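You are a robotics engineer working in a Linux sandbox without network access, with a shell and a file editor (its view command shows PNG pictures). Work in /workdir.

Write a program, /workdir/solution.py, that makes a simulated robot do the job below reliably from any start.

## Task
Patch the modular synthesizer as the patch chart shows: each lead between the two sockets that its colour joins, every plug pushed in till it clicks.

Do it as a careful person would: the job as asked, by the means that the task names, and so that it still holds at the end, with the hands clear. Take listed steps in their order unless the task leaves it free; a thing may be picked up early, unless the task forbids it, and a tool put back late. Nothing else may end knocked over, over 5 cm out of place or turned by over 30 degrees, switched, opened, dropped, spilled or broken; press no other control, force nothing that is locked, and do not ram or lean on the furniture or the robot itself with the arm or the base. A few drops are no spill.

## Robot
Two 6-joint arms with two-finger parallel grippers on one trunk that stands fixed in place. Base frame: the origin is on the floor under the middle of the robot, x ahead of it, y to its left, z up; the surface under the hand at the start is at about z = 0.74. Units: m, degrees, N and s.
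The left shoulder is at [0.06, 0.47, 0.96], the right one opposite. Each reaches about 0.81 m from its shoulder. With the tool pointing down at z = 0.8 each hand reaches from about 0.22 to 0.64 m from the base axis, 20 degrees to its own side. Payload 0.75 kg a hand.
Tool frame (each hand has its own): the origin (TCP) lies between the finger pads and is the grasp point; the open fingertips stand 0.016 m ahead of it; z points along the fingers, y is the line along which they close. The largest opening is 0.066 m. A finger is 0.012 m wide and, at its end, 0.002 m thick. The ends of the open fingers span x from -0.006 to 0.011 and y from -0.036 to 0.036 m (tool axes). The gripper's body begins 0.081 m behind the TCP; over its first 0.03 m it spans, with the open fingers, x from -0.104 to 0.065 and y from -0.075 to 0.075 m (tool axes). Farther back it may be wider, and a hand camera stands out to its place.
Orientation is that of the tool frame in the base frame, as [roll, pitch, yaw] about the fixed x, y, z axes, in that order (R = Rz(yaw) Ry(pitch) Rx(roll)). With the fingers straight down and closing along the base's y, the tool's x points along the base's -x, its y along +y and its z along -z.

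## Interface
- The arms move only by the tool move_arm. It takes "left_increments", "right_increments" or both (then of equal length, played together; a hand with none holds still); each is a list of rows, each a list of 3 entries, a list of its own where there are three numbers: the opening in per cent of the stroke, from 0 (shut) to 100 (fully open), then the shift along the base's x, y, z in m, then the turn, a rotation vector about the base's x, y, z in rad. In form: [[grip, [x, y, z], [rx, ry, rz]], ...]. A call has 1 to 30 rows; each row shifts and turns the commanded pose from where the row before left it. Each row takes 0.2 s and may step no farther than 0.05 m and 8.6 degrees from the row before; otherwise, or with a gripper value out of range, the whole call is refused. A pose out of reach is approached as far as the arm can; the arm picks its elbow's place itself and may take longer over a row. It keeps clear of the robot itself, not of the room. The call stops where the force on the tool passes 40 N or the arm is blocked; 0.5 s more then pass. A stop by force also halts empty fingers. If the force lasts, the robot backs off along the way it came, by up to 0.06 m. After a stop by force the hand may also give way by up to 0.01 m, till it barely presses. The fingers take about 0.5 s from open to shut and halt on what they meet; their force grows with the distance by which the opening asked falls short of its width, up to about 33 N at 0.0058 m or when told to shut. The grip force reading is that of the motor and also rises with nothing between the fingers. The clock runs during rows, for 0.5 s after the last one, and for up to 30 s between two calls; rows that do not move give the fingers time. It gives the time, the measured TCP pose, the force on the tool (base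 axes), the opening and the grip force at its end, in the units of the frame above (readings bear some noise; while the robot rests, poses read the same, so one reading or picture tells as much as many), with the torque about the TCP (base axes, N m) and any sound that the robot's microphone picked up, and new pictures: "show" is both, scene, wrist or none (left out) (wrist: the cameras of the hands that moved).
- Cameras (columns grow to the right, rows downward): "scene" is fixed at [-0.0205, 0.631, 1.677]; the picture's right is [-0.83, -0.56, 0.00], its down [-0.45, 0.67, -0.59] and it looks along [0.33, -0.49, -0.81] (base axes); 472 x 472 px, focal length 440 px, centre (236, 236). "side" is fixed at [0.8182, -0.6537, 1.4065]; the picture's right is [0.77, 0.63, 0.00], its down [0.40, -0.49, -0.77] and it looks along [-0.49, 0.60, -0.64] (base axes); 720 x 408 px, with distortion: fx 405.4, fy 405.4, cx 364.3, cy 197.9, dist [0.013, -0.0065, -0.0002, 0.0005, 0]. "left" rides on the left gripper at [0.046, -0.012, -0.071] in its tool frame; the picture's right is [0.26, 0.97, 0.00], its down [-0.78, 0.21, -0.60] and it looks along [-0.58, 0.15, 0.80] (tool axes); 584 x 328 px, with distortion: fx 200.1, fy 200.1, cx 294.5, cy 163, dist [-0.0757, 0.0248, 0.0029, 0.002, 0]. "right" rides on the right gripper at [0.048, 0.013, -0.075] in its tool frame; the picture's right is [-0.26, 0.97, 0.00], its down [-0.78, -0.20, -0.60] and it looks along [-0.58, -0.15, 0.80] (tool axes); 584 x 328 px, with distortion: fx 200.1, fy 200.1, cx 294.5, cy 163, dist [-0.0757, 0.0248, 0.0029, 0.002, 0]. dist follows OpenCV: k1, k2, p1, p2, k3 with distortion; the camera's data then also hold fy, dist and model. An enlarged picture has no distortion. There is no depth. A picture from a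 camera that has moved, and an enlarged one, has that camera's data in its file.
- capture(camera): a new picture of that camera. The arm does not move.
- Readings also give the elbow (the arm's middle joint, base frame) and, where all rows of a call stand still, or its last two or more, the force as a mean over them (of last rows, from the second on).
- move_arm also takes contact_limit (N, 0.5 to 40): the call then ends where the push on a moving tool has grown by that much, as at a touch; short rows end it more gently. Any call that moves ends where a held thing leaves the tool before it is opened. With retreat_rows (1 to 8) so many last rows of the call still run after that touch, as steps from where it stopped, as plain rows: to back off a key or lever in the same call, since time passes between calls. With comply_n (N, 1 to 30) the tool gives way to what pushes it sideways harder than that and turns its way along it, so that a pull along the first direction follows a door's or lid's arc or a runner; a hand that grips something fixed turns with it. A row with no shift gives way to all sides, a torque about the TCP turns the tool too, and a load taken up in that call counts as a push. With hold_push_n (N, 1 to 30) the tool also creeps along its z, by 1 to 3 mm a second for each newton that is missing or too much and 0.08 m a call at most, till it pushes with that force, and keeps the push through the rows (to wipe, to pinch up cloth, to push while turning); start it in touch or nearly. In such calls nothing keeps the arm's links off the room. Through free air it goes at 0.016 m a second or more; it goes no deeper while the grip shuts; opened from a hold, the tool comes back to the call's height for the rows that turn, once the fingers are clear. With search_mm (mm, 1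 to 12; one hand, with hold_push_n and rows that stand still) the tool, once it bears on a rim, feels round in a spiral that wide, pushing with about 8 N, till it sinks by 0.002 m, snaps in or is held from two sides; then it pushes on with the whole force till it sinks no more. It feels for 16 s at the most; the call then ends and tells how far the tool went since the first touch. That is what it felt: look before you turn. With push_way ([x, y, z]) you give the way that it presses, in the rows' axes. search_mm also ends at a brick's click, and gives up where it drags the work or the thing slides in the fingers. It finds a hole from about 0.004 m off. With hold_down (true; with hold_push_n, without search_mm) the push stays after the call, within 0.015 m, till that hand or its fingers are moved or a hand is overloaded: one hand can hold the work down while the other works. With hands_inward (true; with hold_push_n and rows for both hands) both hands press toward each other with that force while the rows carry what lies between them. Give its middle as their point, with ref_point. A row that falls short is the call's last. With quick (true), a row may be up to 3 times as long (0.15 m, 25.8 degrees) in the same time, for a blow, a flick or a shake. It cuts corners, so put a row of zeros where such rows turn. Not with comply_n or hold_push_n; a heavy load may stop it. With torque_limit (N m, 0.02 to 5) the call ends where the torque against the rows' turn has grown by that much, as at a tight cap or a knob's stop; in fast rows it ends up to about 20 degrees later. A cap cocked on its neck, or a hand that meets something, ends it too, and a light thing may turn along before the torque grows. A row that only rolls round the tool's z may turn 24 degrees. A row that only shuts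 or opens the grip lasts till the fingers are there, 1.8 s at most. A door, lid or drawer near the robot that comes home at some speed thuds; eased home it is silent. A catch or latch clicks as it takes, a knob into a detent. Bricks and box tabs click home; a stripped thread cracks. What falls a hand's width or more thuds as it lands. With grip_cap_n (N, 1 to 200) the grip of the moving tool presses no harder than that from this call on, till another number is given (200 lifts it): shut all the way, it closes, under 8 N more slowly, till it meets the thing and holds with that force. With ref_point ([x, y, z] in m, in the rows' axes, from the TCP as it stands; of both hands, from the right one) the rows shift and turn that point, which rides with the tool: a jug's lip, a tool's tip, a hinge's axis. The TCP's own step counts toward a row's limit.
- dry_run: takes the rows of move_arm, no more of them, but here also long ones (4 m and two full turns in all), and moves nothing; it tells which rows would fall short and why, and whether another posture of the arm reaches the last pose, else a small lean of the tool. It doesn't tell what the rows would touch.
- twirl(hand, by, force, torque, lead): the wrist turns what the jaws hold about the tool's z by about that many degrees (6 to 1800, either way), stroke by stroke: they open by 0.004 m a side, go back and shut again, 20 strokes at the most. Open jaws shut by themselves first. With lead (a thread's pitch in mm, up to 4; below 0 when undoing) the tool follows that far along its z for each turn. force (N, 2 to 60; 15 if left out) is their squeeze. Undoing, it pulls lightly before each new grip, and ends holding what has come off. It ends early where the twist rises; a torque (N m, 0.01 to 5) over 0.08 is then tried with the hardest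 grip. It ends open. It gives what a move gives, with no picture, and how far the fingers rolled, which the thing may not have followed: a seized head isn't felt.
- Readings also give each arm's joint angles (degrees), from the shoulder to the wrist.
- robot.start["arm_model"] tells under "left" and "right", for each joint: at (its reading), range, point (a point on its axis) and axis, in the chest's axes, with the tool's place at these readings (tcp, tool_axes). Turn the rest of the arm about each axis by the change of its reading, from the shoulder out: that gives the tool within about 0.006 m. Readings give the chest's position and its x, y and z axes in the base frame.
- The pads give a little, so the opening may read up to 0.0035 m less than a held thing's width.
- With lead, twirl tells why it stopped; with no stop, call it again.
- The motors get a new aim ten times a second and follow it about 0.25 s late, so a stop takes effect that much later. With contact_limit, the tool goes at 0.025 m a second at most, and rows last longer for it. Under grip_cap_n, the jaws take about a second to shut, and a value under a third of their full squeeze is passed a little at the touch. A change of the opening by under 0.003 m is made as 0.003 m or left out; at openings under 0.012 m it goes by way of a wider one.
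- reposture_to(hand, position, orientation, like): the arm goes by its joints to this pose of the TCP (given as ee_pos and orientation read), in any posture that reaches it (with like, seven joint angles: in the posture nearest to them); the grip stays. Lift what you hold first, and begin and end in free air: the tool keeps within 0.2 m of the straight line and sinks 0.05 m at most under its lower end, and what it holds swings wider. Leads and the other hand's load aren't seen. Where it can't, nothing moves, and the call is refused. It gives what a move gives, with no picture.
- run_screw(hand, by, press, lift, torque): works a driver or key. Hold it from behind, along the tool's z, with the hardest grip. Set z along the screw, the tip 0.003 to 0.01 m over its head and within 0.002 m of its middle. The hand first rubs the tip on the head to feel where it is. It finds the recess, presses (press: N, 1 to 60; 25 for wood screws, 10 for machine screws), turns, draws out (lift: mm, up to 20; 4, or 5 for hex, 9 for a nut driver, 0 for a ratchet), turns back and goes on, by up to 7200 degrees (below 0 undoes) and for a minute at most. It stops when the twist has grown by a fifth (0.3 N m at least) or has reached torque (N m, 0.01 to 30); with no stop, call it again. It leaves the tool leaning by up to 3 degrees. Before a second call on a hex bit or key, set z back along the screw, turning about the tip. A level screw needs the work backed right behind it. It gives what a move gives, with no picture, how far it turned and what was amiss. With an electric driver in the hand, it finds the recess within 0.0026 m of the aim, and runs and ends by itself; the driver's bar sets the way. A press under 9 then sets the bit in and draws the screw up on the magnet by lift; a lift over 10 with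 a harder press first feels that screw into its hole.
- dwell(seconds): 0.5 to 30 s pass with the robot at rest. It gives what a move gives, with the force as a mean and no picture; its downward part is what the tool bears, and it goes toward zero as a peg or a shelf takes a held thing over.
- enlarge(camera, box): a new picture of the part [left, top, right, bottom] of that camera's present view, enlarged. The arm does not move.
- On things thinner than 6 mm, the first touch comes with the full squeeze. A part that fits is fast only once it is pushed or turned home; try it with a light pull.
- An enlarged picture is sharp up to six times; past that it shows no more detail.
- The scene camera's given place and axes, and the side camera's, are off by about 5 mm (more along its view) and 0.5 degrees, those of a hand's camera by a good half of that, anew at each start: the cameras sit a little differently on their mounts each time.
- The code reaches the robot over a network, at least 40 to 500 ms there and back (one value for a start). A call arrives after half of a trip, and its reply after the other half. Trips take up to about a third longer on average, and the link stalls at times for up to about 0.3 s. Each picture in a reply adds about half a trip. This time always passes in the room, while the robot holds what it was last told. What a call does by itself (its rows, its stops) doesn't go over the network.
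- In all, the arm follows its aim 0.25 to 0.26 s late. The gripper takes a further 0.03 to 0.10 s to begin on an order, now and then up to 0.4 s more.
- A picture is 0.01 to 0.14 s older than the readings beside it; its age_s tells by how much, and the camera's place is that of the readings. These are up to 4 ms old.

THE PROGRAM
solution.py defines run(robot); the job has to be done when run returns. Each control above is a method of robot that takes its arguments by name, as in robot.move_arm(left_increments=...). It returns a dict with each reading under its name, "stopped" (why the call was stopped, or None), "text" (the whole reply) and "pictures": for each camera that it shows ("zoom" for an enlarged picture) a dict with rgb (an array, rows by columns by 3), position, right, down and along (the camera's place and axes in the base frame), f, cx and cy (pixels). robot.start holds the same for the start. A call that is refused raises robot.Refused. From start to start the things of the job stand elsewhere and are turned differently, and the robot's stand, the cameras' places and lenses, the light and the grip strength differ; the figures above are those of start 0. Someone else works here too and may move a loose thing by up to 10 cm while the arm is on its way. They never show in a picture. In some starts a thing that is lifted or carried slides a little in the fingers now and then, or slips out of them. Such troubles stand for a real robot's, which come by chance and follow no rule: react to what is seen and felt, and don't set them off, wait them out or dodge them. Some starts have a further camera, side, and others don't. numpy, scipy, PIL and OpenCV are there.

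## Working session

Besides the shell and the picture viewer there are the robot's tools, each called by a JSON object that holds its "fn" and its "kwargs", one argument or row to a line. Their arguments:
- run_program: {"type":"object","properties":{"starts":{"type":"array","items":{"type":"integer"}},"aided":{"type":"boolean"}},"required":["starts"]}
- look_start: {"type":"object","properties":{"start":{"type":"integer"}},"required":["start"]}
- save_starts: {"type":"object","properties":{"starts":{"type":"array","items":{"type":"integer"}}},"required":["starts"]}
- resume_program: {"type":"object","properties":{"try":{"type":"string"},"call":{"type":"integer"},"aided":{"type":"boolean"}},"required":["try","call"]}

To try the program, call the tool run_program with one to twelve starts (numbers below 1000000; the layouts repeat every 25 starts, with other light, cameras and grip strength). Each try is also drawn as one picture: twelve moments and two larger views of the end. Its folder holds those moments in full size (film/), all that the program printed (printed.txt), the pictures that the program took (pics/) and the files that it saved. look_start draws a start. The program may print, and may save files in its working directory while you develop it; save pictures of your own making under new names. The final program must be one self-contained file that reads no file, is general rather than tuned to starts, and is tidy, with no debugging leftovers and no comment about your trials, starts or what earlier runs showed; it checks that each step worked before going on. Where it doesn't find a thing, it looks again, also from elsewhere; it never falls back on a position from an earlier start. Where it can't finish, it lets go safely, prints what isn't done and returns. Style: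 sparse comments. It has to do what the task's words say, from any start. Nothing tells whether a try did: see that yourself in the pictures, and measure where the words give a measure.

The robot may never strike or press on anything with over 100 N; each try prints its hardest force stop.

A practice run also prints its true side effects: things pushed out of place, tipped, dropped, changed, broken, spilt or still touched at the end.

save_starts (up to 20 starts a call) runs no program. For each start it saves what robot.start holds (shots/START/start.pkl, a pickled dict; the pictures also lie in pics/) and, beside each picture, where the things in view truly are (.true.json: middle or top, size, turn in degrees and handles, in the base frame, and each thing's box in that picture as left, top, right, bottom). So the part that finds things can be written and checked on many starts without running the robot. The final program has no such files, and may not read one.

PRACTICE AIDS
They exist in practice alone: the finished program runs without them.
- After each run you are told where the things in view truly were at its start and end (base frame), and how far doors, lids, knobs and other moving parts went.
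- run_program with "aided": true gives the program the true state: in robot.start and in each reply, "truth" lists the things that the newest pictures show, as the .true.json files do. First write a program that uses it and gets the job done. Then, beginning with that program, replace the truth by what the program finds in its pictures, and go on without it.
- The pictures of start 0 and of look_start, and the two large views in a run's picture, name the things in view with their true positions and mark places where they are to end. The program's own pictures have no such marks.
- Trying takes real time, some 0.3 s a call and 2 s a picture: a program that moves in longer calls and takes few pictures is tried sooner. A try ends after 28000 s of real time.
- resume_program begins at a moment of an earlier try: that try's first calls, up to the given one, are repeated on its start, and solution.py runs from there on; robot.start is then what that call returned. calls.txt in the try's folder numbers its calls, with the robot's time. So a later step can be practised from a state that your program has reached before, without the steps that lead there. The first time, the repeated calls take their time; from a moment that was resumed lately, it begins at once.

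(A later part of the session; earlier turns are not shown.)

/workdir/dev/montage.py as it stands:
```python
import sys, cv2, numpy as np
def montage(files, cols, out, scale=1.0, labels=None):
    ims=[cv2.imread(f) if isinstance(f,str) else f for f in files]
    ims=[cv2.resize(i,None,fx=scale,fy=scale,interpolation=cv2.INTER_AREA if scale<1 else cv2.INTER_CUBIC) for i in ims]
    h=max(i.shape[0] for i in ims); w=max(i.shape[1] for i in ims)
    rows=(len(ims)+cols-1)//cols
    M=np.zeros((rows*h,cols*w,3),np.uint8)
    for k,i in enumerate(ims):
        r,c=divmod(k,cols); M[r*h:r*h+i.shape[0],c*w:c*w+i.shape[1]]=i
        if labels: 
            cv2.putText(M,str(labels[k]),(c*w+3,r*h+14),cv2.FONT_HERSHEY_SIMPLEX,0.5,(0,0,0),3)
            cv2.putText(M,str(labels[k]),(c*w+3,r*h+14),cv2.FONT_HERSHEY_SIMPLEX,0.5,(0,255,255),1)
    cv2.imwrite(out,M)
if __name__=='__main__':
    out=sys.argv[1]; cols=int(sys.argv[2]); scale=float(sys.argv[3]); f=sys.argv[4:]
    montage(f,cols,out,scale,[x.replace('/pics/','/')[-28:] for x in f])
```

```bash
cd /workdir && cat src/e_rig.py
```

```text
# ---------------------------------------------------------------- moving and looking

class Rig:
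    """The two arms and what they have to keep clear of."""

    def __init__(self, robot):
        self.robot = robot
        self.left, self.right = self.arms = [Arm(robot.start, side) for side in ('left', 'right')]
        self.panel = pose([0.48, 0, 0.8])
        self.chart = None
        self.seated = {}

    @property
    def table(self):
        return place(self.panel)[2] - PANEL_HEIGHT

    def other(self, arm):
        return self.right if arm is self.left else self.left

    def call(self, name, **arguments):
        reply = getattr(self.robot, name)(**arguments)
        if 'left_ee_pos' in reply:
            for arm in self.arms:
                arm.read(reply)
        return reply

    def room(self, points):
        """Distance from points to the table, the synthesizer with its knobs and plugs, and the chart."""
        local = (points - place(self.panel)) @ self.panel[:3, :3]
        gap = np.minimum(points[..., 2] - self.table, box_distance(local, CASE_LOW, CASE_HIGH))
        posts = [(knob, 0.011, 0.017) for knob in KNOBS] + [(SOCKETS[key], BARREL_RADIUS, 0.052) for key in self.seated]
        near = gap < 0.11
        close, least = local[near], gap[near]
        for foot, radius, height in posts:
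            aside = np.hypot(close[:, 0] - foot[0], close[:, 1] - foot[1]) - radius
            above = close[:, 2] - height
            least = np.minimum(least, np.hypot(over(aside), over(above)) + np.minimum(np.maximum(aside, above), 0))
        gap[near] = least
        return np.minimum(gap, self.chart_distance(points))

    def chart_distance(self, points):
        sheet = pose([0.55, 0, self.table]) @ ry(-CHART_LEAN) if self.chart is None else self.chart
        local = (points - place(sheet)) @ sheet[:3, :3]
        return box_distance(local, np.array([-0.2, -CHART_HALF_WIDTH, -0.25]), np.array([CHART_HEIGHT, CHART_HALF_WIDTH, 0.003]))

    def body(self, arm, joints, opening=None, hold=None):
        points, radii = arm.balls(joints, arm.opening if opening is None else opening)
        radii = radii + np.minimum(0.3 * radii, 0.006)
        if hold is not None:
            points = np.concatenate([points, apply(arm.forward(joints) @ hold, PLUG_BALLS[:, :3])], -2)
            radii = np.r_[radii, PLUG_BALLS[:, 3]]
        return points, radii

    def clearance(self, body, against=None):
        points, radii = body
        gap = (self.room(points) - radii).min(-1)
        return gap if against is None else np.minimum(gap, apart(body, against))

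    def standing(self, arm):
        return self.body(arm, arm.joints, hold=arm.hold)

    def play(self, arm, rows, **options):
        while True:
            last = len(rows) <= 30
            reply = self.call('move_arm', **{arm.side + '_increments': rows[:30]},
                              **{k: v for k, v in options.items() if last or k != 'show'})
            if last or reply['stopped']:
                return reply
            rows = rows[30:]

    def follow(self, arm, path, speed=0.2, **options):
        rows, command = arm.rows(path, speed)
        reply = self.play(arm, rows + [arm.row()], **options)
        slack = np.clip(command - arm.reading + sag(arm.joints), -1.3 * PLAY, 1.3 * PLAY)
        arm.lead = -sag(arm.joints) + (0 if reply['stopped'] else slack)
        return reply

    def glide(self, arm, tool, speed=0.08, **options):
        """A straight move of the tool."""
        start = arm.tool
        path = arm.solve(start @ nudge(np.linspace(0, 1, 21)[1:, None] * between(start, tool)))
        if path[:, 2].min() < 8 * DEG or abs(np.diff(np.vstack([arm.joints, path]), axis=0)).max() > 0.5:
            raise Failed('a straight move is out of reach')
        return self.follow(arm, path, speed, **options)

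    def settle(self, arm, tool, tolerance=0.0008, tries=3, speed=0.08):
        for attempt in range(tries + 1):
            miss = between(arm.tool, tool)
            if norm(miss[:3]) < tolerance and norm(miss[3:]) < 1.5 * DEG or attempt == tries:
                return norm(miss[:3])
            if self.glide(arm, tool, speed)['stopped']:
                raise Failed('the %s hand met something' % arm.side)

    def set_grip(self, arm, opening, **options):
        arm.grip = opening
        return self.play(arm, [arm.row()] * 2, **options)

    def route(self, arm, goal, tether=None):
        start, against = arm.joints, self.standing(self.other(arm))
        opening = max(arm.opening, arm.grip)

        def paths(bends, count):
            t = np.linspace(0, 1, count + 1)[1:, None]
            return (start + t * (goal - start) + 3 * t * (1 - t) ** 2 * bends[..., None, :6]
                    + 3 * t * t * (1 - t) * bends[..., None, 6:])

        def gaps(joints):
            return self.clearance(self.body(arm, joints, opening, arm.hold), against)

        ends = np.minimum(gaps(np.array([start, goal])), 0.035)
        share = np.linspace(0, 1, 21)[1:]
        span = max(abs(goal - start).max(), 0.02) * 0.08
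        wanted = np.minimum(0.035, np.minimum(ends[0] + share * span, ends[1] + (1 - share) * span)) - 0.002
        allowed = max(arm.strain(start), arm.strain(goal)) + 0.01

        def faults(bends):
            joints = paths(bends, 20)
            out = over(wanted - gaps(joints)).max(-1) + 0.1 * over(arm.strain(joints) - allowed).max(-1)
            if tether is not None:
                reach = norm(place(arm.forward(joints)) - tether)
                out += over(reach - np.maximum(reach[..., [0, -1]].max(-1, keepdims=True), 0.3)).max(-1) * 0.3
            return out

        bends = np.zeros(12)
        if faults(bends) > 0.004:
            bends, _ = minimise(lambda b: 100 * faults(b) + 0.3 * norm(b * np.tile([1, 1, 1, 0.4, 0.4, 0.2], 2)),
                                bends, np.full(12, 0.7), rounds=12, size=50, first=150)
            if gaps(paths(bends, 40)).min() < min(ends.min(), 0.004) - 0.004:
                raise Failed('no free way for the %s arm' % arm.side)
        return paths(bends, 40)

    def travel(self, arm, goal, tether=None, speed=0.2, **options):
        reply = self.follow(arm, self.route(arm, goal, tether), speed, **options)
        if reply['stopped']:
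            raise Failed('the %s arm was stopped: %s' % (arm.side, reply['stopped']))
        return reply

    def view(self, arm, reply=None):
        reply = reply or self.call('capture', camera=arm.side)
        return View(reply['pictures'][arm.side], arm.tool @ arm.mount)

    def zoom(self, arm, points, margin):
        """An enlarged picture from a hand's camera that takes in the points."""
        camera, lens = arm.tool @ arm.mount, arm.lens
        pixels = np.nan_to_num(lens.project(np.reshape(points, (-1, 3)), camera))
        pad = lens.f[0] * margin / norm(np.reshape(points, (-1, 3)) - place(camera)).min()
        half = np.minimum(np.maximum(np.ptp(pixels, axis=0) / 2 + pad, lens.size / 12), lens.size / 2 - 1)
        middle = np.clip((pixels.min(0) + pixels.max(0)) / 2, half, lens.size - 1 - half)
        box = np.r_[middle - half, middle + half].round().astype(int).tolist()
        return View(self.call('enlarge', camera=arm.side, box=box)['pictures']['zoom'], camera)

    def viewpoint(self, arm, point, distance, azimuth=None, tilt=25 * DEG, roll=0.0, aim=-13 * DEG):
        """Joint angles from which the hand's camera sees a point, the tool about as azimuth, tilt and roll say."""
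        if azimuth is None:
            azimuth = np.arctan2(*(point - arm.shoulder)[1::-1])
        wish, against = np.array([azimuth, tilt, roll, distance]), self.standing(self.other(arm))

        def joints(x):
            return arm.solve(pose(point) @ rz(x[..., 0]) @ ry(np.pi - x[..., 1]) @ rz(x[..., 2])
                             @ pose(-place(arm.mount) - x[..., 3:] * vec(np.sin(aim), 0, np.cos(aim))))

        def cost(x):
            q = joints(x)
            gap = self.clearance(self.body(arm, q, max(arm.opening, arm.grip), arm.hold), against)
            return 30 * arm.strain(q) + 300 * over(0.025 - gap) + (((x - wish) * [1, 1.5, 0.7, 8]) ** 2).sum(-1)

        best, _ = minimise(cost, wish, [1.2, 0.7, 1.5, 0.6 * distance], rounds=8, size=100, first=400)
        if arm.strain(joints(best)) > 0.02:
            raise Failed('no view for the %s hand' % arm.side)
        return joints(best)

    def look(self, arm, point, distance, **wish):
        return self.view(arm, self.travel(arm, self.viewpoint(arm, point, distance, **wish), show='wrist'))

    def park(self, arm):
        self.travel(arm, arm.solve(pose(arm.shoulder + [0.3, -0.04 * arm.sign, 0]) @ ry(np.pi)))

    def glimpse(self):
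        """A rough place of the panel, from the fixed camera."""
        picture = self.call('capture', camera='scene')['pictures']['scene']
        view = View(picture, camera_pose(picture))
        sighting = sight_panel(view, self.panel)
        if sighting:
            panel = view.pose @ inv(sighting[0])
            ray = place(panel) - place(view.pose)
            middle = place(panel) + ray * (place(self.panel)[2] - place(panel)[2]) / ray[2]
            self.panel = pose(middle) @ rz(np.arctan2(panel[1, 0], panel[0, 0]))

    def read_chart(self):
        for arm, distance, aside in ((self.left, 0.5, 0), (self.right, 0.5, 0), (self.left, 0.45, 0.15), (self.right, 0.45, -0.15)):
            point = np.array([0.76, place(self.panel)[1] + aside, self.table + 0.12])
            view = self.look(arm, point, distance, tilt=45 * DEG)
            result = read_chart(view, self.table)
            if result:
                self.chart = result[0]
            self.park(arm)
            if result:
                return result[1]
        raise Failed('the chart could not be read')

    def calibrate(self):
        for arm in self.arms:
            self.park(arm)
        self.glimpse()
        calibration = Calibration(self.arms, self.panel)
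        for arm in self.arms:
            for shift in ([0.45, 0.03, -0.06], [0.5, 0.1, -0.08], [0.4, -0.05, -0.04]):
                tool = pose(arm.shoulder + np.multiply(shift, [1, arm.sign, 1])) @ ry(190 * DEG)
                picture = self.travel(arm, arm.solve(tool), show='wrist')['pictures'][arm.side]
                edges = finger_edges(View(picture, arm.given_mount), arm.opening)
                if edges and len(edges[0]) > 45:
                    calibration.edges.append((arm, *edges))
                    break
            calibration.solve()
            arm.grip, seen = 0.012, 0
            for aside, distance, swing, tilt, roll in SURVEY:
                point = apply(self.panel, [[-0.02, aside * arm.sign, 0]])[0]
                azimuth = np.arctan2(*(point - arm.shoulder)[1::-1]) + swing * DEG * arm.sign
                view = self.look(arm, point, distance, azimuth=azimuth, tilt=tilt * DEG, roll=roll * DEG * arm.sign)
                sighting = sight_panel(view, self.panel, 6 if seen > 1 else 8)
                if sighting and (seen < 2 or norm(place(self.panel @ sighting[0]) - place(view.pose)) < 0.015):
                    calibration.sightings.append((arm, arm.reading, *sighting))
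                    self.panel, seen = calibration.solve(), seen + 1
                if seen == 7:
                    break
            if seen < 4:
                raise Failed('the panel was not found')
            self.park(arm)


# Views of the panel: place along it, distance, and the tool's swing, tilt and roll.
SURVEY = [(0, 0.33, 0, 25, 0), (0, 0.27, 0, 35, 50), (0.04, 0.2, 25, 30, -50), (0.04, 0.22, 0, 25, -130),
          (0, 0.19, 0, 30, 0), (0.05, 0.2, -25, 20, 90), (0, 0.21, -10, 35, 140), (0, 0.38, 0, 30, 20), (0.05, 0.25, 15, 15, 0),
          (0, 0.25, -15, 35, -30), (-0.03, 0.28, 0, 45, 30), (0.03, 0.18, 10, 30, 40)]


def apart(body, other):
    (a, a_radii), (b, b_radii) = body, other
    squares = dot(a, a)[..., :, None] + dot(b, b)[..., None, :] - 2 * a @ np.swapaxes(b, -1, -2)
    return (np.sqrt(over(squares)) - a_radii[:, None] - b_radii).min((-1, -2))
```

```bash
cd /workdir && cat src/f_job.py dev/harness.py dev/x5.py dev/build.py
```

```text
# ---------------------------------------------------------------- the job

PAD = 0.0037
PIN_GRIP, BARREL_GRIP = 0.033, -0.002
LEASH = 0.34


def grasp(angle, along, depth):
    """A plug's pose in the tool's frame: its angle to the fingers, where on it they close, and where in them it lies."""
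    return pose(vec(PAD, 0, depth)) @ ry(angle) @ pose(vec(0, 0, -along))


class Plug:
    def __init__(self, colour):
        self.colour, self.pose, self.socket, self.mate = colour, None, None, None


class Job(Rig):
    def awkward(self, arm, joints):
        """Soft cost of a posture: near a joint's limit or a singularity."""
        q = joints - arm.offset
        return (30 * arm.strain(joints) + 3 * over(35 * DEG - q[..., 4]) ** 2 + 3 * over(35 * DEG - q[..., 2]) ** 2
                + 0.1 * q[..., 3] ** 2 + 0.02 * q[..., 5] ** 2)

    def spot(self, view, colour):
        found = []
        for ray in barrels(view, colour, self.table + BARREL_RADIUS)[:6]:
            point = place(view.pose) + ray * (self.table + BARREL_RADIUS - place(view.pose)[2]) / ray[2]
            if all(norm(point - place(plug)) > 0.018 for plug, _ in found):
                found.append(fit_plug([view], colour, facing(point, X), [0.001, 0.015, 0.015, 3.3, 0.02]))
        return [plug for plug, score in found if score > 0.6]

    def plan_pick(self, arm, plug, along):
        against = self.standing(self.other(arm))
        slope = abs(axis(plug)[2])

        def tools(x):
            return plug @ rz(x[..., 0]) @ inv(grasp(x[..., 1], along, x[..., 2]))

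        def cost(x):
            tool = tools(x)
            q, before = arm.solve(tool), arm.solve(tool @ pose(-0.04 * Z))
            gap = self.clearance(self.body(arm, q, 0.028), against)
            return (self.awkward(arm, q) + 30 * arm.strain(before) + 2000 * over(0.001 - gap) + 8 * axis(tool, 1)[..., 2] ** 2
                    + 0.5 * (abs(x[..., 1]) - 75 * DEG) ** 2 + 300 * over(x[..., 2] - 0.012) + 30 * abs(x[..., 2] - 0.004))

        best, value = minimise(cost, [0, -75 * DEG, 0.009], [np.pi, 50 * DEG, 0.005])
        note('pick plan', best / DEG, best[2] * 1000, value, arm.solve(tools(best)) / DEG) #dev
        return tools(best), value

    def pick(self, arm, plug, along):
        tool, _ = self.plan_pick(arm, plug.pose, along)
        arm.grip = 0.04
        self.travel(arm, arm.solve(tool @ pose(-0.045 * Z)))
        view = self.zoom(arm, apply(plug.pose, np.outer([BOOT_END, TIP], Z)), 0.02)
        plug.pose, score = fit_plug([view], plug.colour, facing(place(plug.pose), axis(plug.pose)), [0.002, 0.012, 0.012, 0.3, 0.03])
        note('close', place(plug.pose) * 1000, self.table * 1000, axis(plug.pose), score) #dev
        tool, _ = self.plan_pick(arm, plug.pose, along)
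        arm.grip = 0.026
        self.settle(arm, tool @ pose(-0.012 * Z), 0.001, 2)
        miss = self.settle(arm, tool, 0.001, 2, 0.04)
        note('at pick', between(tool, arm.tool)[:3] * 1000, arm.force) #dev
        self.set_grip(arm, 0)
        arm.plug, arm.hold = plug, inv(arm.tool) @ plug.pose
        note('gripped', arm.opening * 1000) #dev
        self.glide(arm, pose(0.05 * Z) @ arm.tool)
        self.inspect(arm)

    def inspect(self, arm):
        view = self.zoom(arm, apply(arm.tool @ arm.hold, np.outer([BOOT_END, TIP], Z)), 0.018)
        along = axis(arm.hold)
        base = pose(place(arm.hold) * [1, 0, 1]) @ ry(np.arctan2(along[0], along[2]))
        plug, score = fit_plug([view], arm.plug.colour, arm.tool @ base, [0.008, 0.0015, 0.008, 0.04, 0.3])
        arm.hold = inv(arm.tool) @ plug
        note('in hand', place(arm.hold) * 1000, float(np.arctan2(arm.hold[0, 2], arm.hold[2, 2]) / DEG), float(arm.hold[1, 2] / DEG), 'was', place(base) * 1000, float(np.arctan2(along[0], along[2]) / DEG), score, arm.opening * 1000) #dev
        return view

    def seat(self, key):
        return self.panel @ pose(SOCKETS[key] + BARREL_END * Z) @ ry(np.pi)

    def plan_insert(self, arm, key, hold=None):
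        def holds(x):
            return grasp(x[..., 1], BARREL_GRIP, 0.004) if hold is None else hold

        def tools(x):
            return self.seat(key) @ rz(x[..., 0]) @ inv(holds(x))

        def cost(x):
            tool = tools(x)
            q, before = arm.solve(tool), arm.solve(pose(0.05 * Z) @ tool)
            gap = self.clearance(self.body(arm, q, 0.03))
            return self.awkward(arm, q) + self.awkward(arm, before) + 300 * over(0.003 - gap) + 3 * (x[..., 1] - 30 * DEG) ** 2

        best, value = minimise(cost, [0, 35 * DEG], [np.pi, 25 * DEG], rounds=8, size=100, first=500)
        note('insert plan', key, best / DEG, value, arm.solve(tools(best)) / DEG) #dev
        return tools(best), holds(best), value

    def plan_handover(self, giver, hold, tether):
        taker = self.other(giver)

        def plugs(x):
            return pose(x[..., :3]) @ rx(x[..., 3]) @ ry(np.pi + x[..., 4])

        def joints(x):
            tool = plugs(x) @ rz(x[..., 6]) @ inv(hold)
            return giver.solve(plugs(x) @ rz(x[..., 5]) @ inv(giver.hold)), taker.solve(tool), taker.solve(tool @ pose(-0.045 * Z))

        def cost(x):
            give, take, before = joints(x)
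            a, b = self.body(giver, give, 0.025), self.body(taker, take, 0.04)
            cost = self.awkward(giver, give) + self.awkward(taker, take) + 30 * taker.strain(before)
            cost += 200 * (over(0.03 - self.clearance(a)) + over(0.03 - self.clearance(b)) + over(0.012 - apart(a, b)))
            cost += 1.5 * dot(x[..., 3:5], x[..., 3:5]) + 20 * over(norm(x[..., :3] - tether) - LEASH)
            return cost + 10 * norm(x[..., :3] - home) ** 2 + 3 * x[..., 2]

        home = place(self.panel) + [-0.03, 0.08 * giver.sign, 0.1]
        best, value = minimise(cost, np.r_[home, 0, 0, 0, 0], [0.1, 0.15, 0.06, 0.7, 0.7, np.pi, np.pi], rounds=20, first=2500)
        note('handover plan', best[:3] * 1000, best[3:] / DEG, value, joints(best)[0] / DEG, joints(best)[1] / DEG) #dev
        return joints(best)

    def hand_over(self, giver, hold, tether):
        taker, plug = self.other(giver), giver.plug
        give, take, before = self.plan_handover(giver, hold, tether)
        self.travel(giver, give, tether, speed=0.15)
        self.inspect(giver)
        snap(self, place(giver.tool)) #dev
        taker.grip = 0.04
        self.travel(taker, before)
        plug.pose = giver.tool @ giver.hold
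        view = self.zoom(taker, apply(plug.pose, np.outer([BOOT_END, TIP], Z)), 0.02)
        seen, score = fit_plug([view], plug.colour, plug.pose, [0.005, 0.005, 0.005, 0.1, 0.1])
        note('taker sees', between(plug.pose, seen)[:3] * 1000, between(plug.pose, seen)[3:] / DEG, score) #dev
        turns = np.linspace(-np.pi, np.pi, 721)
        tools = seen @ rz(turns) @ inv(hold)
        tool = tools[norm(between(taker.forward(take), tools)[:, 3:]).argmin()]
        self.settle(taker, tool @ pose(-0.02 * Z), 0.002, 1)
        self.settle(taker, tool, 0.001, 2, 0.04)
        note('at handover', between(tool, taker.tool)[:3] * 1000, taker.force, giver.force) #dev
        snap(self, place(giver.tool), 0.12) #dev
        self.set_grip(taker, 0)
        note('gripped', taker.opening * 1000, taker.force, giver.force) #dev
        taker.plug, taker.hold = plug, inv(taker.tool) @ seen
        self.set_grip(giver, 0.025)
        giver.plug = giver.hold = None
        self.glide(giver, giver.tool @ pose(-0.05 * Z))
        self.inspect(taker)

    def insert(self, arm, key, tether):
        tool, _, _ = self.plan_insert(arm, key, arm.hold)
        self.travel(arm, arm.solve(pose(0.048 * Z) @ tool), tether, speed=0.15)
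        for height in (0.036, 0.034, None):
            view = self.inspect(arm)
            rings = find_rings(view, self.panel @ pose(SOCKETS[key]), (0.03, 0.03), 0.0005, 0.4)
            note('rings', rings * 1000) #dev
            ring = rings[norm(rings).argmin()] if len(rings) and norm(rings).min() < 0.006 else np.zeros(3)
            seat = pose(self.panel[:3, :3] @ ring) @ self.seat(key)
            note('tip', (inv(seat) @ arm.tool @ arm.hold @ [0, 0, TIP, 1])[:3] * 1000, axis(inv(seat) @ arm.tool @ arm.hold) / DEG) #dev
            if height is None:
                break
            tools = seat @ rz(np.linspace(-np.pi, np.pi, 721)) @ inv(arm.hold)
            tool = tools[norm(between(arm.tool, tools)[:, 3:]).argmin()]
            self.settle(arm, pose(height * Z) @ tool, 0.0006, 2, 0.04)
        snap(self, place(arm.tool), 0.15) #dev
        for force in (12, 25):
            self.play(arm, [arm.row()] * 10, hold_push_n=force, search_mm=5, push_way=arm.as_read(-Z).tolist())
            note('pushed', (inv(seat) @ arm.tool @ arm.hold)[:3, 3] * 1000, arm.force, arm.opening * 1000) #dev
            self.inspect(arm)
            note('plug at', (inv(seat) @ arm.tool @ arm.hold)[:3, 3] * 1000) #dev
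        arm.lead = -sag(arm.joints)
        self.set_grip(arm, 0.03)
        self.seated[key] = arm.plug
        arm.plug = arm.hold = None
        self.glide(arm, arm.tool @ pose(-0.06 * Z))
        snap(self, place(arm.tool), 0.25) #dev


# ======== development harness ========
import pickle, time, traceback, os
np.set_printoptions(precision=2, suppress=True, linewidth=220)


def _pack(reply):
    out = dict(reply)
    out['pictures'] = {k: dict(p, rgb=cv2.imencode('.png', np.ascontiguousarray(p['rgb']))[1]) for k, p in reply.get('pictures', {}).items()}
    return out


class Recorder:
    def __init__(self, robot):
        self.inner, self.start, self.Refused, self.n, self.time = robot, robot.start, robot.Refused, 0, 0
        self.file = open('log.pkl', 'wb'); pickle.dump(_pack(robot.start), self.file)
        self.last = robot.start

    def __getattr__(self, name):
        def call(**k):
            r = getattr(self.inner, name)(**k); self.n += 1
            pickle.dump((name, k, _pack(r)), self.file); self.file.flush()
            self.time = r.get('time', self.time); self.last = r
            x = [l for l in r['text'].split('\n') if not l.startswith(('left_', 'right_', 'chest', 'time', 'left joints', 'right joints', 'truth'))]
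            if x and name == 'move_arm': note('#', r['stopped'], [l[:400] for l in x])
            return r
        return call


_REC = [None]
def note(*a):
    r = _REC[0]
    line = ' '.join([('[%d %.0fs]' % (r.n, r.time)) if r else ''] + [('%.2f' % x) if isinstance(x, float) else str(x) for x in a])
    with open('notes.txt', 'a') as f: f.write(line + '\n')
    if os.environ.get('ECHO'): print(line)


def checkpoint(job):
    r = job.robot; job.robot = None
    pickle.dump({k: v for k, v in job.__dict__.items()} if False else _plain(job), open('state_%d.pkl' % r.n, 'wb')); job.robot = r
    note('checkpoint')


def _plain(x, memo=None):
    memo = {} if memo is None else memo
    if id(x) in memo: return memo[id(x)]
    if type(x).__module__ == Rig.__module__:
        out = memo[id(x)] = {'__class__': type(x).__name__}
        out.update({k: _plain(v, memo) for k, v in x.__dict__.items()}); return out
    if isinstance(x, list): return [_plain(v, memo) for v in x]
    if isinstance(x, dict): return {k: _plain(v, memo) for k, v in x.items()}
    return x


def _rich(x, memo):
    if id(x) in memo: return memo[id(x)]
    if isinstance(x, dict) and '__class__' in x:
        out = memo[id(x)] = object.__new__(globals()[x['__class__']])
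        out.__dict__.update({k: _rich(v, memo) for k, v in x.items() if k != '__class__'}); return out
    if isinstance(x, list): return [_rich(v, memo) for v in x]
    if isinstance(x, dict): return {k: _rich(v, memo) for k, v in x.items()}
    return x


def restore(path, robot):
    job = _rich(pickle.load(open(path, 'rb')), {}); job.robot = robot
    return job


def snap(job, point, half=0.2):
    """Outside pictures for the developer."""
    for cam in ('scene', 'side'):
        if cam not in _CAMS: continue
        v = View(_CAMS[cam], camera_pose(_CAMS[cam])); u = v.project(np.array([point]))[0]; r = v.f[0] * half / norm(point - place(v.pose))
        box = np.r_[np.clip(u - r, 0, v.size - 10), np.clip(u + r, 10, v.size)].astype(int).tolist()
        p = job.robot.enlarge(camera=cam, box=box)['pictures']['zoom']
        cv2.imwrite('snap_%03d_%s.jpg' % (job.robot.n, cam), p['rgb'][..., ::-1])


_CAMS = {}
def run(robot):
    _REC[0] = rec = robot if type(robot).__name__ in ('Replay', 'Sim') else Recorder(robot)
    _CAMS.update(robot.start['pictures'])
    try:
        experiment(rec)
    except Exception:
        note(traceback.format_exc()); print(traceback.format_exc()[-600:])
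def experiment(robot):
    J=Job(robot); J.calibrate()
    note('panel',place(J.panel)*1000,[a.offset/DEG for a in J.arms],[place(a.mount)*1000 for a in J.arms])
    patch=J.read_chart(); note(patch,place(J.chart))
    L={}
    for a in J.arms:
        a.grip=STROKE
        for y in(0.28,0.5):
            v=J.look(a,np.array([0.5,y*a.sign,0.745]),0.3,tilt=0.0,aim=-22*DEG)
            for c in COLOURS:
                for pl in J.spot(v,c):
                    note('   ',c,place(pl)*1000,float(np.arctan2(axis(pl)[1],axis(pl)[0])/DEG))
                    if all(norm(place(pl)-place(o))>0.015 for o in L.setdefault(c,[])): L[c].append(pl)
        J.park(a)
    J.L=L; checkpoint(J)
    g,t=J.right,J.left
    A,B=Plug('red'),Plug('red'); A.pose,B.pose=sorted(L['red'],key=lambda p:-p[1,3])[:2]
    J.pick(g,A,PIN_GRIP); checkpoint(J)
    J.hand_over(g,J.plan_insert(t,(0,0))[1],place(B.pose)); checkpoint(J)
    J.insert(t,(0,0),place(B.pose))
    J.park(t); snap(J,place(J.panel),0.35)
import sys,glob
parts=sorted(glob.glob('/workdir/src/[a-z]_*.py'))
s=''.join(open(f).read() for f in parts)
if len(sys.argv)>1:
    s=s.replace('def run(robot):','def real_run(robot):')+open('/workdir/dev/harness.py').read()+'\n'+open(sys.argv[1]).read()
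else:
    s='\n'.join(l for l in s.split('\n') if not l.rstrip().endswith('#dev'))
open('/workdir/solution.py','w').write(s); compile(s,'solution.py','exec'); print(len(s.split('\n')),'lines')
```

```bash
cd /workdir && cat runs/007_start11/notes.txt | cut -c1-260 && cat runs/007_start11/calls.txt | tail -50 | cut -c1-200; cat dev/t2.py dev/draw.py dev/fake.py dev/pics.py; ls runs; nproc
```

```text
[23 82s] panel [451.3   13.   799.73] [array([-2.26,  1.01, -1.02,  6.13, -1.09,  1.3 ]), array([-0.77,  0.5 , -0.33,  0.73,  0.48,  4.  ])] [array([ 49.5 ,  -8.61, -73.78]), array([ 47.06,  11.82, -77.75])]
[25 88s] {'red': [(0, 0), (1, 0)], 'yellow': [(0, 1), (3, 0)], 'blue': [(1, 2), (2, 0)], 'green': [(2, 2), (4, 0)], 'orange': [(3, 1), (4, 1)]} [0.7  0.02 0.74]
[26 90s]     yellow [875.74 107.67 746.12] -13.80
[26 90s]     green [535.67 406.51 745.95] -29.95
[26 90s]     green [557.04 444.43 746.21] -31.45
[26 90s]     green [786.12 -33.7  746.05] -36.11
[27 93s]     orange [481.78 248.68 745.78] -5.94
[27 93s]     orange [490.45 283.95 734.22] -5.02
[27 93s]     green [556.59 447.1  746.17] -30.40
[29 97s]     red [ 498.86 -262.49  750.33] 28.11
[29 97s]     red [ 525.97 -296.98  746.05] 32.39
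[29 97s]     blue [ 477.84 -439.77  737.76] -22.63
[29 97s]     blue [ 498.38 -389.07  740.79] -20.61
[30 100s]     red [ 498.76 -263.7   745.6 ] 28.44
[30 100s]     red [ 526.67 -295.59  740.67] 32.87
[30 100s]     blue [ 494.5  -390.45  745.91] -21.84
[30 100s]     blue [ 473.72 -438.24  745.67] -23.83
[31 103s] checkpoint
[31 103s] pick plan [ -0.09 -77.86   0.38] 6.70 0.08 [25.3  53.47 75.59  0.79 38.86 -3.39]
[33 106s] close [ 500.82 -259.59  744.58] 738.73 [ 0.89  0.46 -0.  ] 1.06
[33 106s] pick plan [  0.02 -87.97   0.69] 12.00 0.27 [25.61 59.56 62.37  0.1  56.24 -1.94]
[37 111s] at pick [-1.52  1.03 -0.16] [0.8 0.2 1.6]
[38 112s] gripped 4.70
[40 114s] in hand [39.22 -0.03  9.73] -86.17 -0.30 was [38.8   0.   10.27] -87.38 0.99 4.70
[40 114s] checkpoint
[40 114s] insert plan (0, 0) [28.56 24.  ] 0.06 [-41.46  41.36  86.04  14.21  30.39 -28.64]
[40 114s] handover plan [ 409.16 -114.18  889.74] [-11.19  -8.68  44.15  59.04] 2.92 [ 22.72  69.47  50.75  61.96 100.71  55.09] [-59.85  59.55  42.11   3.65  40.38  -3.29]
[42 120s] in hand [39.82  0.08  8.18] -86.14 -0.24 was [39.22  0.    9.73] -86.17 1.03 4.70
[46 125s] taker sees [ 5.59  1.74 -4.  ] [ 0.03 -2.95 -0.  ] 1.10
[49 129s] at handover [-0.22  1.41  0.03] [-6.4  9.6 -0.6] [-5.6 -2.9  0.9]
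[52 131s] gripped 13.70 [-6.15  9.39  0.52] [-5.25 -3.12  1.29]
[55 134s] in hand [ 6.1   0.13 11.04] 11.56 0.70 was [5.04 0.   5.72] 23.80 0.84 13.70
[55 134s] checkpoint
[55 134s] insert plan (0, 0) [38.83 30.03] 0.00 [-38.85  45.81  73.68   0.43  48.93  -5.37]
[57 138s] in hand [ 3.65  0.65 12.72] 21.79 -0.98 was [ 6.1   0.   11.04] 11.56 1.08 13.70
[57 138s] rings [[-0.39  1.55  0.  ]]
[57 138s] tip [3.13 0.39 3.76] [ 9.15  5.21 56.32]
[60 141s] in hand [ 2.69  1.16 14.13] 24.66 -1.33 was [ 3.65  0.   12.72] 21.79 1.04 13.70
[60 141s] rings [[-0.18  1.02  0.  ]]
[60 141s] tip [ 6.48 -2.94 12.24] [ 2.68  1.27 57.22]
[63 143s] in hand [ 6.36 -0.21  5.82] 18.77 0.63 was [ 2.69  0.   14.13] 24.66 0.83 13.70
[63 143s] rings [[-0.28  1.33  0.  ]]
[63 143s] tip [4.57 0.52 8.69] [-5.47 -2.07 57.  ]
[66 163s] # None ['the left tool went since the first touch: [-0.0012, -0.0008, -0.0026]']
[66 163s] pushed [  7.06  -4.48 -27.58] [-0.17 -0.76  8.62] 13.70
[67 163s] in hand [14.51 -0.99  6.88] -8.01 7.40 was [6.36 0.   5.82] 18.77 0.83 13.70
[67 163s] plug at [ 12.76  -0.93 -22.79]
[68 182s] # None ['the left tool went since the first touch: [0.0021, -0.0014, -0.0367]']
[68 182s] pushed [11.02 -2.67 14.28] [ 0.8  -1.06 10.26] 13.70
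[69 182s] in hand [13.25  0.31 11.03] -23.49 1.05 was [14.51  0.    6.88] -8.01 0.97 13.70
[69 182s] plug at [ 7.93 -3.56 17.46]
27 93.1 s move_arm
28 95.4 s move_arm
29 97.3 s move_arm
30 100.4 s move_arm
31 102.8 s move_arm
32 105.6 s move_arm
33 105.7 s enlarge
34 107.5 s move_arm
35 108.5 s move_arm
36 109.7 s move_arm
37 110.8 s move_arm
38 112.0 s move_arm
39 113.8 s move_arm
40 113.9 s enlarge
41 119.6 s move_arm
42 119.7 s enlarge
43 120.0 s enlarge
44 120.2 s enlarge
45 124.8 s move_arm
46 124.9 s enlarge
47 126.3 s move_arm
48 128.0 s move_arm
49 129.0 s move_arm
50 129.1 s enlarge
51 129.3 s enlarge
52 130.6 s move_arm
53 131.8 s move_arm
54 133.6 s move_arm
55 133.7 s enlarge
56 137.6 s move_arm
57 137.7 s enlarge
58 139.4 s move_arm
59 140.6 s move_arm
60 140.7 s enlarge
61 142.3 s move_arm
62 143.3 s move_arm
63 143.4 s enlarge
64 143.8 s enlarge
65 143.9 s enlarge
66 162.6 s move_arm
67 162.7 s enlarge
68 182.0 s move_arm
69 182.1 s enlarge
70 183.5 s move_arm
71 185.3 s move_arm
72 185.4 s enlarge
73 185.6 s enlarge
74 188.3 s move_arm
75 188.4 s enlarge
76 188.6 s enlarge
import sys,pickle,time,os; sys.path.insert(0,'/workdir/dev')
exec(open('/workdir/solution.py').read()); exec(open('/workdir/dev/draw.py').read())
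from montage import montage; from fake import *
st,L=load('007_start11'); J=restore('/workdir/runs/007_start11/state_40.pkl',None); g,t=J.right,J.left
def V(i,a):
    for n,k,r in L[:i]:
        if 'left_ee_pos' in r:
            for b in J.arms: b.read(r)
    return View(unpack(L[i-1][2])['pictures']['zoom'],a.tool@a.mount)
def desc(h): return place(h)*1000, round(np.arctan2(h[0,2],h[2,2])/DEG,1), round(h[1,2]/DEG,1),'tip',(h@[0,0,TIP,1])[:3]*1000
ims=[]
def show(v,p): ims.append(draw_plug(v,p,None,2)[:,370:830])
for i in(40,42):
    v=V(i,g); p,s=fit_plug([v],'red',g.tool@grasp(-87.4*DEG,0.0351,0.012),[0.002,0.0015,0.008,0.04,0.2],0.035); print(i,desc(inv(g.tool)@p),s); show(v,p); hg=inv(g.tool)@p
v=V(46,t); p0=g.tool@hg; p,s=fit_plug([v],'red',p0,[0.003,0.003,0.003,0.04,0.04]); print(between(p0,p)[:3]*1000,between(p0,p)[3:]/DEG,s); show(v,p)
V(51,t); h=inv(t.tool)@p; print('chain',desc(inv(t.tool)@g.tool@hg)); print('seen',desc(h))
base=pose(place(h)*[1,0,1])@ry(np.arctan2(h[0,2],h[2,2]))
for i in(55,57,60,63,67):
    v=V(i,t); t0=time.time(); p,s=fit_plug([v],'red',t.tool@base,[0.002,0.0015,0.006,0.04,0.2],0.008); print(i,desc(inv(t.tool)@p),s,time.time()-t0,(inv(J.seat((0,0)))@p@[0,0,TIP,1])[:3]*1000); show(v,p)
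montage(ims,4,'/workdir/view/m1.png')
def draw_plug(view,plug,im=None,s=1,col=(255,255,0)):
    if im is None: im=cv2.resize(view.rgb[...,::-1].copy(),None,fx=s,fy=s,interpolation=cv2.INTER_CUBIC)
    px,n=outline(plug,view,12,1,1); px=px.reshape(-1,2); n=n.reshape(-1,2)
    for k,p in enumerate(px):
        if np.isfinite(p).all() and abs(p).max()<5000:
            f=lambda p: tuple((((p+.5)*s-.5)*16).astype(int).tolist())
            cv2.circle(im,f(p),14,col,-1,cv2.LINE_AA,4)
            if k%12==6: cv2.line(im,f(p),f(p+6*n[k]),col,1,cv2.LINE_AA,4)
    return im
"""A crude kinematic stand-in for the robot and a replayer of logs."""
import pickle, numpy as np, cv2
def unpack(r):
    r=dict(r); r['pictures']={k:dict(p,rgb=cv2.imdecode(p['rgb'],1)) for k,p in r.get('pictures',{}).items()}; return r
def load(run):
    f=open(f'/workdir/runs/{run}/log.pkl','rb'); st=unpack(pickle.load(f)); L=[]
    while True:
        try: L.append(pickle.load(f))
        except (EOFError,pickle.UnpicklingError): break
    return st,L
class End(BaseException): pass
class Replay:
    is_replay=True
    class Refused(Exception): pass
    def __init__(s,run,n=0,stop=None): s.start,s.L=load(run); s.n=n; s.time=0; s.stop=stop or len(s.L); s.last=s.start
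    def __getattr__(s,name):
        def call(**k):
            if s.n>=s.stop: raise End('end of log')
            nm,kk,r=s.L[s.n]; s.n+=1
            if nm!=name: raise End(f'call {s.n}: log has {nm}, asked {name}')
            s.time=r.get('time',s.time); s.last=unpack(r); return s.last
        return call
"""python3 dev/pics.py run first last [cols scale] : montage of the pictures of those calls"""
import sys; sys.path.insert(0,'/workdir/dev')
from fake import *; from montage import montage
st,L=load(sys.argv[1]); sel=[]
for part in sys.argv[2].split(','):
    a,_,b=part.partition('-'); sel+=range(int(a),int(b or a)+1)
ims=[];lab=[]
for i in sel:
    if i>len(L): break
    n,k,r=L[i-1]
    for c,p in unpack(r)['pictures'].items():
        im=p['rgb'][...,::-1].copy()
        if im.shape[0]>330: im=cv2.resize(im,None,fx=328/im.shape[0],fy=328/im.shape[0],interpolation=cv2.INTER_AREA)
        ims.append(im[:,:584]); lab.append(f"{i} {k.get('camera',c)}")
montage(ims,int(sys.argv[3]) if len(sys.argv)>3 else 3,'/workdir/view/m1.png',float(sys.argv[4]) if len(sys.argv)>4 else 0.8,lab)
003_start1
004_start11
004_start2
005_start11
006_start0
006_start11
006_start4
006_start7
007_start0
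007_start11
2
```

View /workdir/start0/pics/000_side.png

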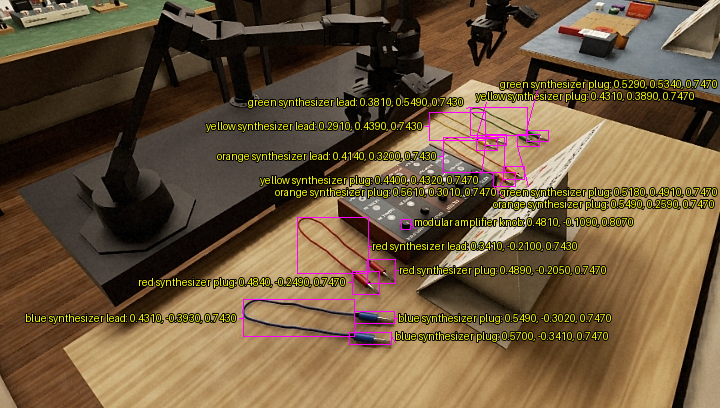

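```bash
cd /workdir && python3 dev/build.py dev/x5.py && python3 dev/t2.py
```

```text
1151 lines
40 (array([39.2 , -0.12, 10.44]), np.float64(-87.6), np.float64(0.0), 'tip', array([-8.76, -0.1 , 12.43])) 1.0679330363869668
42 (array([39.68, -0.09,  9.5 ]), np.float64(-87.7), np.float64(-0.0), 'tip', array([-8.28, -0.12, 11.46])) 1.037125752866268
[ 0.73  1.47 -0.63] [-0.32  0.8  -0.  ] 1.0909958094358445
chain (array([ 2.61, -2.03, 11.39]), np.float64(25.2), np.float64(-0.6), 'tip', array([23.07, -2.53, 54.81]))
seen (array([ 3.17, -1.09, 10.62]), np.float64(26.1), np.float64(-0.5), 'tip', array([24.28, -1.5 , 53.73]))
55 (array([3.55, 0.34, 9.23]), np.float64(26.0), np.float64(-1.2), 'tip', array([24.56, -0.69, 52.38])) 1.0233144611120224 0.24232864379882812 [  63.53 -262.52  -32.27]
57 (array([3.47, 0.35, 9.25]), np.float64(26.7), np.float64(-1.2), 'tip', array([25.04, -0.67, 52.11])) 1.0789861619472503 0.2721073627471924 [ 7.34  4.42 -0.62]
60 (array([3.31, 0.49, 9.76]), np.float64(26.4), np.float64(-0.8), 'tip', array([24.62, -0.19, 52.77])) 1.0857505083084107 0.23916196823120117 [9.64 0.16 8.34]
63 (array([3.35, 0.47, 9.4 ]), np.float64(26.7), np.float64(-0.7), 'tip', array([24.9 , -0.14, 52.29])) 1.0584174156188966 0.259185791015625 [ 6.97  3.07 10.9 ]
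67 (array([3.46, 0.41, 9.68]), np.float64(32.2), np.float64(0.7), 'tip', array([29.05,  1.02, 50.29])) 0.9239498570561409 0.2505648136138916 [ 5.49 -2.45 22.31]
```

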